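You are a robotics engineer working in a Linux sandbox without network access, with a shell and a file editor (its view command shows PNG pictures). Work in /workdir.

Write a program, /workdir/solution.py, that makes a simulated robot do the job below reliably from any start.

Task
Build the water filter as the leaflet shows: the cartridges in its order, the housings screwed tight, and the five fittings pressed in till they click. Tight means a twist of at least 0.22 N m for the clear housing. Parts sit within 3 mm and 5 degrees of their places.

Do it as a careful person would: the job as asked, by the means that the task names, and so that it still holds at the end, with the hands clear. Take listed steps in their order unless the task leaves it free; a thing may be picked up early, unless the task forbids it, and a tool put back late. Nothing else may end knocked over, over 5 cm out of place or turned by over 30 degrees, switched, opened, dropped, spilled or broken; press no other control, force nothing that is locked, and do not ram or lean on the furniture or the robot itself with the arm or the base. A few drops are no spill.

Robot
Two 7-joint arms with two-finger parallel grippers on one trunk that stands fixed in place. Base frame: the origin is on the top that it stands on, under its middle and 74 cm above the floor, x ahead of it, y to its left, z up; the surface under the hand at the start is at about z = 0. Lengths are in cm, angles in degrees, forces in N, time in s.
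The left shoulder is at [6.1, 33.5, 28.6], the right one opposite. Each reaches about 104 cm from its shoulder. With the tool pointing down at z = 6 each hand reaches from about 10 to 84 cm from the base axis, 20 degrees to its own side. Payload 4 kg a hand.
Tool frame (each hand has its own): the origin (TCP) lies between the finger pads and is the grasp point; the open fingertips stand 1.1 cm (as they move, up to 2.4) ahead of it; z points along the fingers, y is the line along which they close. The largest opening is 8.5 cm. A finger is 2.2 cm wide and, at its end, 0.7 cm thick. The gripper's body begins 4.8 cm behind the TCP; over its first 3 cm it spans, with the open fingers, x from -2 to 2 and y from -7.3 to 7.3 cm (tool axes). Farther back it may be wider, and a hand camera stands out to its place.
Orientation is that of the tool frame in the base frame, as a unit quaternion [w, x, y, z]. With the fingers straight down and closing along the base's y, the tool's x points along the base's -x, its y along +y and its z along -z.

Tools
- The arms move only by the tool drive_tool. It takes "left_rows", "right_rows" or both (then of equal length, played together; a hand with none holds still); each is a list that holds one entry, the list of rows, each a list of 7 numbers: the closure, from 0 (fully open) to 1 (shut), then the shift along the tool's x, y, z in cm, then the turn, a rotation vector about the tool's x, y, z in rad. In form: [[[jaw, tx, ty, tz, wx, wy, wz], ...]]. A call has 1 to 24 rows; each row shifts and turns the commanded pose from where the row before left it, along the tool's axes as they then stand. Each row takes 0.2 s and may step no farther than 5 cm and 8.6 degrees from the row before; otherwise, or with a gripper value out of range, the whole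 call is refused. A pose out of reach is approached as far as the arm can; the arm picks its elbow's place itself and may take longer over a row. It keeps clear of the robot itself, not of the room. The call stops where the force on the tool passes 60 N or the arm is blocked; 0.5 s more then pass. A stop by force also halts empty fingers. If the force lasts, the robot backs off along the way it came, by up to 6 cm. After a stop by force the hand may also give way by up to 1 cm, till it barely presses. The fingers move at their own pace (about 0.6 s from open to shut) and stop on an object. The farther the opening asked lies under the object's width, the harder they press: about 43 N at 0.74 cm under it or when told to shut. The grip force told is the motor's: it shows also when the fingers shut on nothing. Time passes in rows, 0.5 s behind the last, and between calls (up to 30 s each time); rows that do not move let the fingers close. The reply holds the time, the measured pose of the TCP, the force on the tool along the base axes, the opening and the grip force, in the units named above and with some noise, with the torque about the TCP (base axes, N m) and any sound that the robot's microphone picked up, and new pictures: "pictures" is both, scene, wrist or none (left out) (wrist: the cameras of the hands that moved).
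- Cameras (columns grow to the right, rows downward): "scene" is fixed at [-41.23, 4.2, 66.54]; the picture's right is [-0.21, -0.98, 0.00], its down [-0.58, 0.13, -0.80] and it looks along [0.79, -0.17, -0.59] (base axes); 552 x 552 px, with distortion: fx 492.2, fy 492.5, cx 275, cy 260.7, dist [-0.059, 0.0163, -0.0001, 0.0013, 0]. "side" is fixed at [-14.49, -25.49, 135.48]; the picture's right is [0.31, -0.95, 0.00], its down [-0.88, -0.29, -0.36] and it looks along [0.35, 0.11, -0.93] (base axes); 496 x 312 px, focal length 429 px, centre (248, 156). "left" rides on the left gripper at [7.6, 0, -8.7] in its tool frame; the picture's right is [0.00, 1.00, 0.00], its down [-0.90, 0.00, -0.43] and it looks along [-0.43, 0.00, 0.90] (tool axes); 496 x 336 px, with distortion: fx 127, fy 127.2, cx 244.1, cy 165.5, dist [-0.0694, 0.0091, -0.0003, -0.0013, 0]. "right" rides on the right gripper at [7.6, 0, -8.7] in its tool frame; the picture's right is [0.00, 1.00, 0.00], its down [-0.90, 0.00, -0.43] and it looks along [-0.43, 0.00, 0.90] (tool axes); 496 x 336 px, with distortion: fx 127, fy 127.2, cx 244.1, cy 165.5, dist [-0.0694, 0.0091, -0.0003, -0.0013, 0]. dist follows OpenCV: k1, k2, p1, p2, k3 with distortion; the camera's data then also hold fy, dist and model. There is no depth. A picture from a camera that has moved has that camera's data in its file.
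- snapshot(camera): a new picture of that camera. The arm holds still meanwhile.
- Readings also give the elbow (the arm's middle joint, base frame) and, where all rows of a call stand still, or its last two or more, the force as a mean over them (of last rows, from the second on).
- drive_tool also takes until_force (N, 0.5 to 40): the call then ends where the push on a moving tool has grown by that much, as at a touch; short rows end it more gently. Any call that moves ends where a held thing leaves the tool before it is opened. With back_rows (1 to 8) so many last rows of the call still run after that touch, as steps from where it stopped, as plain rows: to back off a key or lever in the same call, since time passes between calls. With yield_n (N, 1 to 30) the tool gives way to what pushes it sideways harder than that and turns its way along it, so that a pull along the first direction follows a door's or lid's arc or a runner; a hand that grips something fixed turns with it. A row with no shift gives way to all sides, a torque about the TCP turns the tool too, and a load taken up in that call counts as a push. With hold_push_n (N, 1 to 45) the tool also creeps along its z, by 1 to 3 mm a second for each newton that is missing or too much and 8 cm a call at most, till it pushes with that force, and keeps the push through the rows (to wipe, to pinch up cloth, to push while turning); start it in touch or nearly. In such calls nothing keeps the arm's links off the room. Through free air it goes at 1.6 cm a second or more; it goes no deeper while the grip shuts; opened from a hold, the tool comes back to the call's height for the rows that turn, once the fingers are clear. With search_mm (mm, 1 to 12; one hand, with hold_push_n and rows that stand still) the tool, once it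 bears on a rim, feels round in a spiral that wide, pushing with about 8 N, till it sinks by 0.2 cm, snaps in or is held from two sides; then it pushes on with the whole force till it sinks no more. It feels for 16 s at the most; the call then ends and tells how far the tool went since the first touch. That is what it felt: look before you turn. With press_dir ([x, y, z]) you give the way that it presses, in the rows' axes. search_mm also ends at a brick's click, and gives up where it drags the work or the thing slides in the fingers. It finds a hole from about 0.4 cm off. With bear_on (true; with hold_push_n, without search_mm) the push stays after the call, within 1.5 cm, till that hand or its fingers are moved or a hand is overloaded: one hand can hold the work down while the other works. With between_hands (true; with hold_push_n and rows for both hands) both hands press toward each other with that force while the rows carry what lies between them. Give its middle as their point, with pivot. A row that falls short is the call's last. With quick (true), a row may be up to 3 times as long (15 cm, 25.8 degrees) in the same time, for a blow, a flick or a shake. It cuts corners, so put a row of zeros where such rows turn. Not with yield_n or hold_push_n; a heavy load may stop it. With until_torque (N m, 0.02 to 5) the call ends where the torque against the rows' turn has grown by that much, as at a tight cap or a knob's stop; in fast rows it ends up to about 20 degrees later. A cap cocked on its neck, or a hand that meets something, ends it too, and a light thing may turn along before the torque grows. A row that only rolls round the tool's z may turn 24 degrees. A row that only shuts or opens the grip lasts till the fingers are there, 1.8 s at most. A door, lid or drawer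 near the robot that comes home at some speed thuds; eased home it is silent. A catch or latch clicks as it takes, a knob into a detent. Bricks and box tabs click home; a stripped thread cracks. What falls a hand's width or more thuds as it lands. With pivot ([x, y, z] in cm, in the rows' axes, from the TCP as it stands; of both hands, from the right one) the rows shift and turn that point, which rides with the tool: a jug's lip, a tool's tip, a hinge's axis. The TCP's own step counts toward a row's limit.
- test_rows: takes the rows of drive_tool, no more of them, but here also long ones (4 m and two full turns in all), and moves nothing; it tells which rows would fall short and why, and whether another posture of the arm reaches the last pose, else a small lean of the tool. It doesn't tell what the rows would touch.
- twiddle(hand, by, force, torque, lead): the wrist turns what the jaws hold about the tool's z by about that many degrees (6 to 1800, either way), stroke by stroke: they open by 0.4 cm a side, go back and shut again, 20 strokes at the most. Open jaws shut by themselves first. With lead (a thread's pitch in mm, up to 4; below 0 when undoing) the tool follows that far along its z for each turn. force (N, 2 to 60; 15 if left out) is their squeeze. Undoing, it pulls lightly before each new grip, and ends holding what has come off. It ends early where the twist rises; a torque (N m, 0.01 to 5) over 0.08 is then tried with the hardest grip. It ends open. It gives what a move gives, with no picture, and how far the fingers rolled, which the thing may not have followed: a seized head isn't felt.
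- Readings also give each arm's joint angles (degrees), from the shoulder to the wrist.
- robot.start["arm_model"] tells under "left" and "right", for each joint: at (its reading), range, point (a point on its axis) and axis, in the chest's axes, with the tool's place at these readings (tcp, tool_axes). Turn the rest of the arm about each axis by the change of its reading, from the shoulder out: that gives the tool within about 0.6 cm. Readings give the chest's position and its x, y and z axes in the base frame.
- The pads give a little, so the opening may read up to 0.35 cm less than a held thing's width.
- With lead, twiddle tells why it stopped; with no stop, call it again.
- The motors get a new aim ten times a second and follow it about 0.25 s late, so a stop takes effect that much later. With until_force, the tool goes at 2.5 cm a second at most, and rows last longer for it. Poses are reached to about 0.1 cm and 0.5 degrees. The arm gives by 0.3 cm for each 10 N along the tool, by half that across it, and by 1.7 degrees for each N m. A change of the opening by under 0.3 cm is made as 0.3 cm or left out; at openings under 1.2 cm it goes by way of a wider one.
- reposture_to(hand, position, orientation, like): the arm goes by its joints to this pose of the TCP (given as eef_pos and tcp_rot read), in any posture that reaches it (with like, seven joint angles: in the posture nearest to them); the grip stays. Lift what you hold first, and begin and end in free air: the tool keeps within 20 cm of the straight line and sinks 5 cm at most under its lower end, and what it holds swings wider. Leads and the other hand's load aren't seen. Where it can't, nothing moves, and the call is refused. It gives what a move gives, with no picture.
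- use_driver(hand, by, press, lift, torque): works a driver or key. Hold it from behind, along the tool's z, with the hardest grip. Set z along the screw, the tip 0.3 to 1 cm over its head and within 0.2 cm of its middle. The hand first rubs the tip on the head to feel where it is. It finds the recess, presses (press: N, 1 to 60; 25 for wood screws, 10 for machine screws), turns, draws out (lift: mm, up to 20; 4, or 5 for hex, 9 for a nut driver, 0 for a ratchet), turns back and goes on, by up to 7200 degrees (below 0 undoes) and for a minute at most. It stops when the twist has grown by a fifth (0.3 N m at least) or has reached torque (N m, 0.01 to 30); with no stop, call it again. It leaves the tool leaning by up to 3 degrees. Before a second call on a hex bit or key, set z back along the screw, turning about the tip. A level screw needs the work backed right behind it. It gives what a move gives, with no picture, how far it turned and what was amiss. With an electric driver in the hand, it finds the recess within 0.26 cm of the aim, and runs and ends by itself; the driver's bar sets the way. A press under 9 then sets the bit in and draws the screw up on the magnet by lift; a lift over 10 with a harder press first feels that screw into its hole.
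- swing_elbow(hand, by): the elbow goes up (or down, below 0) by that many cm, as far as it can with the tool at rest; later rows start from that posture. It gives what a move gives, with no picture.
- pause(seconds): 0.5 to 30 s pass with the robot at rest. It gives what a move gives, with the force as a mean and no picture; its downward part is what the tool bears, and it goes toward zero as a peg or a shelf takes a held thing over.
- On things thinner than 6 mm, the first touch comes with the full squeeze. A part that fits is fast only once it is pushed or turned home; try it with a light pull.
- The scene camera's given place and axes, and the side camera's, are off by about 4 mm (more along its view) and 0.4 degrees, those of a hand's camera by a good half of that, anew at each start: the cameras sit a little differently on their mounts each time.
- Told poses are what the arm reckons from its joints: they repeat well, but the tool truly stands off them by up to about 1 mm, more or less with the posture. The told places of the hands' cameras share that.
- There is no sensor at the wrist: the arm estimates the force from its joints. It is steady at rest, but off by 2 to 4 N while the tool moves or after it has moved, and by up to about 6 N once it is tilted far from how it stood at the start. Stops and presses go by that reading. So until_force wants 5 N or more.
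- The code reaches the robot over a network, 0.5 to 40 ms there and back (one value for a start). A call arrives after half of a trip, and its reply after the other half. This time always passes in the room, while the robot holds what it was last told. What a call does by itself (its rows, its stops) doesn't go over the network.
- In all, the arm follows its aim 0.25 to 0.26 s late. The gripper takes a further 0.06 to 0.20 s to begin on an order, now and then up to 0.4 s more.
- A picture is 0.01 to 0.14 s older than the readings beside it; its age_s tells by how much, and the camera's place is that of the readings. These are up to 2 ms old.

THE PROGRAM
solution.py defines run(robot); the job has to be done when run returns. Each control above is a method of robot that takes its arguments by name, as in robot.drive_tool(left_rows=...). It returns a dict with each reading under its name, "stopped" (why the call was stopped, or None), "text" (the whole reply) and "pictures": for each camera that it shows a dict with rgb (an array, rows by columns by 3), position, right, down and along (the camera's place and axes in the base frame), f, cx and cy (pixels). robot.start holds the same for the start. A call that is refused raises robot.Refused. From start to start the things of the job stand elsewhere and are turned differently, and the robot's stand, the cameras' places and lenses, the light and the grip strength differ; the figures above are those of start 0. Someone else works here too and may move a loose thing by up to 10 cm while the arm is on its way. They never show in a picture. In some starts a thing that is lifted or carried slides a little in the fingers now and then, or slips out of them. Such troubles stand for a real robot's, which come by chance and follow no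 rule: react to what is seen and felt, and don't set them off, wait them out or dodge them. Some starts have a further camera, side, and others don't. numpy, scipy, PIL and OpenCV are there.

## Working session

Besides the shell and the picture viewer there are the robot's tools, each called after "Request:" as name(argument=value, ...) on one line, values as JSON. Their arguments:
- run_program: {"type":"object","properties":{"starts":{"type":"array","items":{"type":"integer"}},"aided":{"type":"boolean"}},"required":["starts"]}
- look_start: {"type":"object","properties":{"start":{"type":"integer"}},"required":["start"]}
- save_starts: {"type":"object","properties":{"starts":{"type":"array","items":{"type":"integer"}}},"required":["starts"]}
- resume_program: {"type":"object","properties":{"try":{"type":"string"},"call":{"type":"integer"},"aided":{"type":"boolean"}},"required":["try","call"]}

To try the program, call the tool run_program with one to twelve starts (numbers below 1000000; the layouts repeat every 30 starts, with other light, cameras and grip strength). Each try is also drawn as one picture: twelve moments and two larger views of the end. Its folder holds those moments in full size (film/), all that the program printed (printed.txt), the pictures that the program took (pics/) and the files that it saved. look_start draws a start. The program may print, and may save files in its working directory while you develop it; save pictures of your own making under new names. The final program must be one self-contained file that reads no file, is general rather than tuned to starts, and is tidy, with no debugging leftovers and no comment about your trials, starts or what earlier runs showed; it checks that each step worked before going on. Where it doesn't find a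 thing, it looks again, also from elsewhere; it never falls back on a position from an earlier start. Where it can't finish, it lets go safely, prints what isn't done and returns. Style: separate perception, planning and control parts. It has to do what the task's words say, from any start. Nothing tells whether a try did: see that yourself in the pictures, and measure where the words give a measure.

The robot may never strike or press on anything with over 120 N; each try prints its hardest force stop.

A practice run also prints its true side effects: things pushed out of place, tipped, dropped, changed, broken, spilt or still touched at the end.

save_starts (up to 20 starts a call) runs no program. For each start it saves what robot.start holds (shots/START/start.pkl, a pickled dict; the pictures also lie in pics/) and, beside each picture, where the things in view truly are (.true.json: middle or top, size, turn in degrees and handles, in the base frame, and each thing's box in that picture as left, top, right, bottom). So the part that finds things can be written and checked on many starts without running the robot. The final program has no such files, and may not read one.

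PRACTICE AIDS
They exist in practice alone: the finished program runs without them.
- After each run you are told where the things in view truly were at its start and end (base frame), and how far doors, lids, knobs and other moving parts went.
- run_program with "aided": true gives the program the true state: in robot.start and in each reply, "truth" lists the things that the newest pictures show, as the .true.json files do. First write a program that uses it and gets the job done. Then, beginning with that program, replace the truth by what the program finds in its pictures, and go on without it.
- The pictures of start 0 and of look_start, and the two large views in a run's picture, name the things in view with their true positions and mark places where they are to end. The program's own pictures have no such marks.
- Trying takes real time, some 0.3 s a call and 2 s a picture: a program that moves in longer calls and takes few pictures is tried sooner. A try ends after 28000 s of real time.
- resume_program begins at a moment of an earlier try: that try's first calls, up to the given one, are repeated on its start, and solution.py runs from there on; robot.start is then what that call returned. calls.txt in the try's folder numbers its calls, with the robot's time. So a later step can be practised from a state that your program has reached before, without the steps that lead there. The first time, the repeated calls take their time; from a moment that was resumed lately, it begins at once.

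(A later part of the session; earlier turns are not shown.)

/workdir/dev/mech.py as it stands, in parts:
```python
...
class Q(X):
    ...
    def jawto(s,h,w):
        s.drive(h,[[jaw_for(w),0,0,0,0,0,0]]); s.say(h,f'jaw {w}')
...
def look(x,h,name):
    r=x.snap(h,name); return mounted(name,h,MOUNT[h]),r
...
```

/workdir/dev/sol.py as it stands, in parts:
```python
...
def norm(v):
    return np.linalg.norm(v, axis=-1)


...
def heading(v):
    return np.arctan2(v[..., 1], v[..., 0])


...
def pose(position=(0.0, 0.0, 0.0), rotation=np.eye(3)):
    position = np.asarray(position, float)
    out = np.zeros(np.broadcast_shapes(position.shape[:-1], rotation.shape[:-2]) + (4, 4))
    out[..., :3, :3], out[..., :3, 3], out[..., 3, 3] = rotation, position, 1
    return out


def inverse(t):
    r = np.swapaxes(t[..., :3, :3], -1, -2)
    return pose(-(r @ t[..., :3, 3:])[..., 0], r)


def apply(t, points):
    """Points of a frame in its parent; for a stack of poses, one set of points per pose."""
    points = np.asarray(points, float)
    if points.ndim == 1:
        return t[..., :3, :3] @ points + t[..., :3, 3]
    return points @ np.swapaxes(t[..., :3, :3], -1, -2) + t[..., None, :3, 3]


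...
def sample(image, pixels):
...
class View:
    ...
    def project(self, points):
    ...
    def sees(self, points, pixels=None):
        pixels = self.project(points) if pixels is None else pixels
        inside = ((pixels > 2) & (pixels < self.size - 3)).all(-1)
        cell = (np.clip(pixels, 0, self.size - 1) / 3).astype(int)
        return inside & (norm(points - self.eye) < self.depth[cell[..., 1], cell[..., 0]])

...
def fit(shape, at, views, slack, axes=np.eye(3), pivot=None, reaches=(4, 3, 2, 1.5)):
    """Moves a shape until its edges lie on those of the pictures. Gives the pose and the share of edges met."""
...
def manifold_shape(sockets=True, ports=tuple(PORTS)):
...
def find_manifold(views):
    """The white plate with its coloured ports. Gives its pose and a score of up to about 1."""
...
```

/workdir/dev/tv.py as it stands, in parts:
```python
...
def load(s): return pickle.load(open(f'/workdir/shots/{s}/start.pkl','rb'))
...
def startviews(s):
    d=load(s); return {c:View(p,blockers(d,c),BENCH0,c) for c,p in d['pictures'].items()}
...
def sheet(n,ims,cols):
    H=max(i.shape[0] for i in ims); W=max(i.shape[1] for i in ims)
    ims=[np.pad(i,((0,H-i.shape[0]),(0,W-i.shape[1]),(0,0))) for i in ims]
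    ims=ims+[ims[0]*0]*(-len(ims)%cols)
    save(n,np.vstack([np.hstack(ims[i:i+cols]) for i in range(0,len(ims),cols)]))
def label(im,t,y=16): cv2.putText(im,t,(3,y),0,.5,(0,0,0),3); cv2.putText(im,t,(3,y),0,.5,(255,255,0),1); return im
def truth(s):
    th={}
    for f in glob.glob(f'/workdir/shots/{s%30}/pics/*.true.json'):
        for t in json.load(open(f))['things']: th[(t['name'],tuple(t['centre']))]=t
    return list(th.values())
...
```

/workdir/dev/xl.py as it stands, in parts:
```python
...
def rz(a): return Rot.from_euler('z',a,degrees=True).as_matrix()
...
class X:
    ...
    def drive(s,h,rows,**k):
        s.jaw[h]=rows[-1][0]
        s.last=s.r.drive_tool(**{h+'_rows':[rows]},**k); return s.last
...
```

```bash
cd /workdir; cut -c1-500 runs/018_start0/printed.txt | head -40
```

```text
twiddle t 266.5 [32.55, -13.84, 15.28] F [1.7, 1.0, 0.2] M [-0.22, 0.29, -0.01] w 4.9 0.0 fingers rolled: 663.0 | strokes: 7 | stopped: the twist at the wrist rose to the torque asked for
[72.9, 19.0, 47.2, 122.5, -19.3, 46.0, -57.7] the twist at the wrist rose to the torque asked for
t_torque: [-0.01, -0.29, 0.01]
left_gripper_width: 8.53
left_grip_force: 0.0
left_joint angles: [1.1, -5.1, -24.2, 104.7, -2.0, 79.8, 154.9]
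left_elbow: [2.0, 33.7, 70.51]
right_eef_pos: [32.55, -13.84, 15.28]
right_tcp_rot: [0.0, 0.927, -0.374, 0.001]
right_force: [1.7, 1.0, 0.2]
right_mean force: [1.56, 1.02, 0.24]
right_wrist_torque: [-0.22, 0.29, -0.01]
right_gripper_width: 4.9
right_grip_force: 0.0
right_joint angles: [72.9, 19.0, 47.2, 122.5, -19.3, 46.0, -57.7]
right_elbow: [10.91, -19.71, 68.22]
chest position: [0.0, 0.0, 28.59]
chest axes: [[1.0, 0.0, 0.0], [0.0, 1.0, 0.0], [0.0, 0.0, 1.0]]
fingers rolled: 663.0
strokes: 7
stopped: the twist at the wrist rose to the torque asked for
   T red seal [32.5, -13.8, 3.1] tilt 0 yaw -46.0 [2.8, 3.3] [6.0, 6.0, 0.5]
   T core tube [32.5, -13.8, 7.2] tilt 0 yaw -47.0 [2.8, 11.6] [1.4, 1.3, 8.8]
   T clear housing [32.5, -13.9, 8.8] tilt 0 yaw -55.0 [3.3, 14.3] [5.8, 5.8, 11.0]
   T red seal [26.3, -7.7, 3.1] tilt 0 yaw -135.0 [2.8, 3.3] [6.0, 6.0, 0.5]
   T core tube [26.3, -7.6, 7.2] tilt 0 yaw -45.0 [2.8, 11.6] [1.4, 1.3, 8.8]
jaw 0 t 268.2 [32.55, -13.84, 15.29] F [1.5, 0.9, 0.2] M [-0.22, 0.21, -0.05] w 3.26 42.5 
twist t 269.5 [32.55, -13.84, 15.29] F [1.9, 0.8, 0.2] M [-0.3, 0.19, 0.23] w 3.26 42.7 
[0.0, 0.925, -0.38, 0.001]
twist t 270.8 [32.55, -13.84, 15.29] F [2.0, 0.3, 0.3] M [-0.18, 0.13, 0.21] w 3.26 42.6 
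[0.0, 0.922, -0.388, 0.001]
twist t 272.1 [32.55, -13.84, 15.31] F [1.7, -0.2, 0.5] M [-0.03, 0.29, 0.04] w 3.33 42.8 
[0.0, 0.916, -0.4, 0.0]
twist t 273.4 [32.55, -13.84, 15.31] F [2.0, -0.5, 0.3] M [-0.07, 0.22, 0.04] w 3.33 42.5 
[0.0, 0.913, -0.408, 0.0]
twist t 274.8 [32.55, -13.84, 15.3] F [2.0, -1.0, -0.2] M [0.0, 0.25, 0.23] w 3.33 42.2 
[0.0, 0.908, -0.419, 0.0]
twist t 276.1 [32.55, -13.84, 15.3] F [2.1, -1.3, 0.0] M [0.06, 0.27, 0.09] w 3.33 42.9 
[0.0, 0.904, -0.426, 0.0]
twist t 277.4 [32.55, -13.84, 15.3] F [2.0, -1.6, -0.1] M [0.07, 0.24, 0.03] w 3.33 43.0 
```

```bash
cd /workdir; cat runs/018_start0/calls.txt | tail -13 | head -4; cat > solution.py <<'E'
import sys
sys.path.insert(0,'/workdir/dev')
from mech import *
def run(robot):
    x=Q(robot); h='right'; x.jaw[h]=1.
    s=np.array([32.53,-13.86,0])
    def mean(tag,n=12):
        m=np.array([robot.pause(seconds=0.5)[h+'_wrist_torque'] for _ in range(n)])
        v,r=look(x,h,'tw'); T={t['name']:t['yaw'] for t in r['truth'] if np.linalg.norm(np.array(t['centre'][:2])-s[:2])<1} if isinstance(r['truth'],list) else {t['name']:t['yaw'] for t in r['truth']['things'] if np.linalg.norm(np.array(t['centre'][:2])-s[:2])<1}
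        at,_=sol.fit(sol.manifold_shape(),sol.pose(s,rz(MY)),[v],[1,1,0,0,0,.05])
        print(tag,'Mz %.3f +- %.3f'%(m[:,2].mean(),m[:,2].std()),'tool %.2f'%np.degrees(sol.heading(v.told[:3,0])),'manif %.2f'%np.degrees(sol.heading(at[:3,0])),T.get('clear housing'),x.last[h+'_gripper_width'],x.last[h+'_force'],[l for l in x.last['text'].split('\n') if 'heard' in l])
    mean('open'); x.jawto(h,0); mean('shut')
    x.drive(h,[[1,0,0,1.0,0,0,0]]); mean('pushed')
    for k in range(8):
        x.drive(h,[[1,0,0,0,0,0,np.radians(1.5 if k<4 else 4)]]); mean(f'tw{k}')
    for k in range(7):
        x.drive(h,[[1,0,0,0,0,0,-np.radians(1.5 if k<4 else 4)]]); mean(f'un{k}')
E
```

```text
144 193.7 s drive_tool
145 266.5 s twiddle
146 266.5 s snapshot
147 268.2 s drive_tool
```

Request:
resume_program(try="018_start0", call=145, aided=true)

```text
start 0: the program ran to its end; ended at 497 s after 251 calls; force stops 0; side effects: filter dome0 is still touched; picture: runs/019_start0/film.png
truly, at the start (base frame, cm): red seal middle [23.8, 14.5, 1.9], turned -37.0 degrees; core tube middle [10.1, 3.0, 5.6], turned -28.0 degrees; white cartridge middle [14.6, 24.6, 3.6], turned 178.0 degrees; grey collar middle [26.6, -25.9, 0.6], turned -165.0 degrees; red seal middle [31.0, 9.1, 1.9], turned -37.0 degrees; core tube middle [12.5, 7.6, 5.6], turned -28.0 degrees; black cartridge middle [3.8, -12.0, 3.6], turned -74.0 degrees; grey collar middle [36.0, -50.5, 0.6], turned 177.0 degrees; red seal middle [38.2, 3.8, 1.9], turned -37.0 degrees; core tube middle [15.0, 12.2, 5.6], turned -28.0 degrees; orange cartridge middle [24.1, 26.3, 3.6], turned 155.0 degrees; grey collar middle [41.9, -46.9, 0.6], turned 145.0 degrees; clear housing middle [55.1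, -37.0, 2.9], turned -141.0 degrees; clear housing middle [30.1, -37.5, 2.9], turned -3.0 degrees; clear housing middle [65.2, -41.7, 2.9], turned -169.0 degrees; pressure gauge middle [21.1, -19.4, 1.8], turned -1.0 degrees
truly, at the end (base frame, cm): red seal middle [26.4, -7.6, 3.1], turned -135.0 degrees; core tube middle [10.1, 3.0, 5.6], turned -28.0 degrees; white cartridge middle [14.6, 24.6, 3.6], turned 178.0 degrees; grey collar middle [26.6, -25.9, 0.6], turned -165.0 degrees; red seal middle [32.6, -13.8, 3.1], turned -48.0 degrees; core tube middle [26.4, -7.6, 7.2], turned -45.0 degrees; black cartridge middle [3.8, -12.0, 3.6], turned -74.0 degrees; grey collar middle [36.0, -50.5, 0.6], turned 177.0 degrees; red seal middle [38.4, 3.9, 1.9], turned -38.0 degrees; core tube middle [32.6, -13.8, 7.2], turned -47.0 degrees; orange cartridge middle [24.1, 26.3, 3.6], turned 155.0 degrees; grey collar middle [41.9, -46.9, 0.6], turned 145.0 degrees; clear housing middle [32.6, -13.8, 8.8], turned -51.0 degrees; clear housing middle [30.1, -37.5, 2.9], turned -3.0 degrees; clear housing middle [65.2, -41.7, 2.9], turned -169.0 degrees; pressure gauge middle [21.1, -19.4, 1.8], turned -1.0 degrees
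open Mz -0.009 +- 0.003 tool -134.06 manif -45.06 -55.0 4.9 [1.7, 1.0, 0.2] []
jaw 0 t 280.3 [32.52, -13.85, 15.3] F [1.5, 1.1, 0.7] M [-0.27, 0.31, -0.01] w 3.26 42.1 
shut Mz -0.003 +- 0.058 tool -134.02 manif -45.02 -55.0 3.26 [1.5, 1.1, 0.7] []
pushed Mz -0.000 +- 0.023 tool -134.05 manif -45.05 -55.0 3.26 [-4.2, -2.5, 27.5] []
tw0 Mz 0.193 +- 0.049 tool -134.87 manif -45.05 -56.0 3.26 [-4.0, -3.1, 27.2] []
tw1 Mz 0.050 +- 0.060 tool -136.56 manif -45.03 -57.0 3.26 [-3.0, -3.3, 27.3] []
tw2 Mz 0.163 +- 0.080 tool -137.66 manif -45.07 -58.0 3.26 [-2.9, -3.6, 27.3] []
tw3 Mz 0.268 +- 0.069 tool -139.50 manif -45.10 -58.0 3.26 [-3.4, -3.9, 27.3] []
tw4 Mz 0.547 +- 0.116 tool -143.13 manif -45.11 -59.0 3.26 [-2.7, -3.9, 24.2] []
tw5 Mz 0.355 +- 0.115 tool -147.54 manif -45.04 -60.0 3.33 [-3.0, -4.8, 24.1] []
tw6 Mz 0.374 +- 0.243 tool -151.35 manif -45.01 -62.0 3.33 [-0.8, -5.0, 25.2] []
tw7 Mz 0.433 +- 0.257 tool -155.50 manif -45.08 -64.0 3.33 [-2.1, -5.9, 22.2] []
un0 Mz -0.267 +- 0.208 tool -154.88 manif -45.13 -64.0 3.33 [-4.2, -6.4, 26.7] []
un1 Mz -0.343 +- 0.236 tool -153.05 manif -45.00 -63.0 3.33 [-1.5, -3.2, 25.3] []
un2 Mz -0.304 +- 0.152 tool -151.63 manif -45.07 -63.0 3.33 [-2.9, -4.3, 16.5] []
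un3 Mz -0.321 +- 0.263 tool -150.10 manif -45.01 -63.0 3.33 [-1.7, -5.1, 17.0] []
un4 Mz -0.060 +- 0.182 tool -145.80 manif -45.03 -59.0 3.33 [-2.0, -4.0, 20.0] []
un5 Mz -0.151 +- 0.037 tool -141.91 manif -45.07 -55.0 3.33 [-0.7, -0.1, 17.9] []
un6 Mz -0.258 +- 0.036 tool -137.86 manif -45.02 -51.0 3.33 [-1.0, -1.6, 21.8] []
```

```bash
cd /workdir
cd dev; cat > t9.py <<'E'
from tv import *
M={}
ims=[]
for s in range(30):
    vs=startviews(s); at,sc=find_manifold(list(vs.values())); M[s]=at
pickle.dump(M,open('manif.pkl','wb'))
for s in range(30):
    T=truth(s); inv=inverse(M[s])
    f=lambda n:np.mean([apply(inv,t['centre']) for t in T if t['name']==n],0)[:2]
    P=np.array([apply(inv,t['centre']) for t in T])
    print(s,M[s][:2,3],'%.0f'%np.degrees(heading(M[s][:3,0])),'seals',f('red seal'),'tubes',f('core tube'),'robot',apply(inv,[0,0,0])[:2],'range',P.min(0)[:2],P.max(0)[:2],list(load(s)['pictures']))
E
python3 t9.py
```

```text
0 [ 32.61 -13.57] -45 seals [-17.07  15.05] tubes [-29.16   1.  ] robot [-32.76 -13.21] range [-39.61 -23.93] [42.96 22.44] ['scene', 'right', 'left', 'side']
1 [ 33.27 -13.79] -45 seals [-18.9   15.98] tubes [-24.94  -2.96] robot [-33.31 -13.68] range [-41.76 -15.49] [48.05 16.02] ['scene', 'right', 'left', 'side']
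2 [23.28 16.76] -89 seals [-15.83  13.41] tubes [-29.95  -0.21] robot [ 16.34 -23.58] range [-32.59 -24.07] [48.84 22.11] ['scene', 'right', 'left', 'side']
3 [28.42  2.03] -90 seals [-17.9   12.94] tubes [-25.     0.12] robot [  2.11 -28.41] range [-41.79 -25.16] [52.92 28.9 ] ['scene', 'right', 'left', 'side']
4 [28.64 12.22] -89 seals [-17.4   17.64] tubes [-25.69  -7.35] robot [ 11.93 -28.76] range [-37.29 -21.44] [44.23 17.75] ['scene', 'right', 'left', 'side']
5 [28.32 -7.49] -90 seals [-14.58  16.79] tubes [-28.43   1.3 ] robot [ -7.51 -28.32] range [-44.19 -23.53] [42.81 27.86] ['scene', 'right', 'left', 'side']
6 [ 32.78 -14.15] -45 seals [-16.41  14.01] tubes [-23.87   0.18] robot [-33.16 -13.25] range [-38.77 -17.52] [38.62 27.82] ['scene', 'right', 'left', 'side']
7 [27.92 21.82] -90 seals [-15.67  15.08] tubes [-26.68  -8.01] robot [ 21.81 -27.93] range [-49.58 -18.83] [40.13 28.46] ['scene', 'right', 'left', 'side']
8 [ 28.53 -17.4 ] -90 seals [-16.42  16.25] tubes [-28.98  -2.45] robot [-17.55 -28.44] range [-37.48 -21.13] [42.99 26.4 ] ['scene', 'right', 'left', 'side']
9 [28.68 22.31] -90 seals [-17.96  17.65] tubes [-25.65  -1.69] robot [ 22.33 -28.67] range [-47.89 -19.27] [48.91 23.64] ['scene', 'right', 'left', 'side']
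10 [28.31  1.91] -90 seals [-13.05  10.5 ] tubes [-23.46  -6.09] robot [  1.89 -28.31] range [-43.68 -19.04] [47.6  14.56] ['scene', 'right', 'left', 'side']
11 [28.08 11.96] -90 seals [-17.14  11.79] tubes [-24.7   -5.18] robot [ 11.97 -28.07] range [-35.04 -21.27] [44.66 25.33] ['scene', 'right', 'left', 'side']
12 [28.12 11.81] -90 seals [-17.48  11.92] tubes [-23.97  -6.94] robot [ 11.63 -28.2 ] range [-37.55 -21.5 ] [43.89 26.99] ['scene', 'right', 'left', 'side']
13 [ 33.13 -13.93] -45 seals [-11.87  13.96] tubes [-23.92   0.93] robot [-33.28 -13.56] range [-41.7  -22.19] [45.77 14.28] ['scene', 'right', 'left', 'side']
14 [28.15 12.05] -90 seals [-17.17  15.92] tubes [-26.91  -0.84] robot [ 12.04 -28.16] range [-42.93 -20.25] [43.16 23.37] ['scene', 'right', 'left', 'side']
15 [23.26 12.03] -90 seals [-16.87  13.97] tubes [-26.07  -0.53] robot [ 12.02 -23.26] range [-43.27 -16.87] [40.13 23.04] ['scene', 'right', 'left', 'side']
16 [28.71 21.89] -93 seals [-19.88  15.45] tubes [-29.03  -0.28] robot [ 23.26 -27.61] range [-38.03 -24.76] [49.57 17.76] ['scene', 'right', 'left', 'side']
17 [ 28.42 -17.65] -90 seals [-15.14  14.59] tubes [-26.35  -9.6 ] robot [-17.66 -28.41] range [-49.64 -24.43] [45.54 22.47] ['scene', 'right', 'left', 'side']
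18 [28.44 22.08] -90 seals [-20.62  15.17] tubes [-23.42   0.  ] robot [ 22.16 -28.38] range [-35.1 -24.4] [49.37 15.98] ['scene', 'right', 'left', 'side']
19 [28.23  2.61] -90 seals [-20.61  13.01] tubes [-24.68  -6.03] robot [  2.66 -28.22] range [-41.07 -22.8 ] [45.32 22.22] ['scene', 'right', 'left', 'side']
20 [28.22 12.08] -90 seals [-15.77  13.24] tubes [-24.92  -0.03] robot [ 11.98 -28.27] range [-35.99 -17.94] [37.59 29.58] ['scene', 'right', 'left', 'side']
21 [28.15  1.76] -90 seals [-18.56  15.35] tubes [-28.85   2.02] robot [  1.92 -28.14] range [-42.07 -15.77] [47.79 30.59] ['scene', 'right', 'left', 'side']
22 [28.59  1.65] -90 seals [-17.65  12.61] tubes [-24.42  -2.65] robot [  1.65 -28.59] range [-39.95 -16.09] [46.25 20.61] ['scene', 'right', 'left', 'side']
23 [27.44  2.01] -90 seals [-13.37  17.84] tubes [-24.46   1.64] robot [  1.91 -27.45] range [-44.17 -15.17] [46.38 21.5 ] ['scene', 'right', 'left', 'side']
24 [23.19 -3.2 ] -90 seals [-22.02  12.12] tubes [-26.3   -2.28] robot [ -3.18 -23.19] range [-46.41 -21.27] [42.61 23.18] ['scene', 'right', 'left', 'side']
25 [28.44  9.81] -90 seals [-17.91  15.43] tubes [-28.2    1.17] robot [  9.96 -28.39] range [-40.65 -13.17] [45.38 21.53] ['scene', 'right', 'left', 'side']
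26 [28.05 11.96] -90 seals [-15.84  14.48] tubes [-28.87  -0.24] robot [ 12.09 -27.99] range [-47.49 -25.2 ] [47.11 21.52] ['scene', 'right', 'left', 'side']
27 [18.59 -0.03] -45 seals [-12.98  15.63] tubes [-25.78 -11.72] robot [-13.12 -13.17] range [-36.29 -20.62] [49.93 23.12] ['scene', 'right', 'left', 'side']
28 [27.94  1.64] -90 seals [-14.15  14.04] tubes [-27.86  -1.32] robot [  1.69 -27.93] range [-33.29 -21.42] [46.82 28.92] ['scene', 'right', 'left', 'side']
29 [28.31  1.93] -90 seals [-21.35  10.36] tubes [-26.36  -7.94] robot [  1.96 -28.31] range [-36.66 -23.49] [48.13 27.72] ['scene', 'right', 'left', 'side']
```

```bash
cd /workdir/dev; cat > t10.py <<'E'
from tv import *
M=pickle.load(open('manif.pkl','rb'))
ims=[]
for s in (0,2,3,5,8,9,16,24,27):
    vs=startviews(s); k=3.6
    X,Y=np.meshgrid(np.arange(-85,85,1/k),np.arange(75,-60,-1/k))
    P=apply(M[s],np.stack([X,Y,0*X],-1).reshape(-1,3)).reshape(X.shape+(3,))
    im=np.zeros(X.shape+(3,),np.float32)
    for c in ('left','right','scene','side'):
        v=vs[c]; px=v.project(P); ok=v.sees(P,px) if c!='side' else ((px>0)&(px<v.size)).all(-1); im[ok]=sample(v.colour,px)[ok]
    im=np.clip(im*120,0,255).astype(np.uint8)
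    for x in range(-80,81,20):
        for y in range(-40,61,20): cv2.circle(im,(int((x+85)*k),int((75-y)*k)),2,(255,255,0) if x or y else (255,0,0),-1)
    ims.append(label(im,str(s)))
sheet('ortho',ims,3)
E
python3 t10.py
```

```text
(no output)
```

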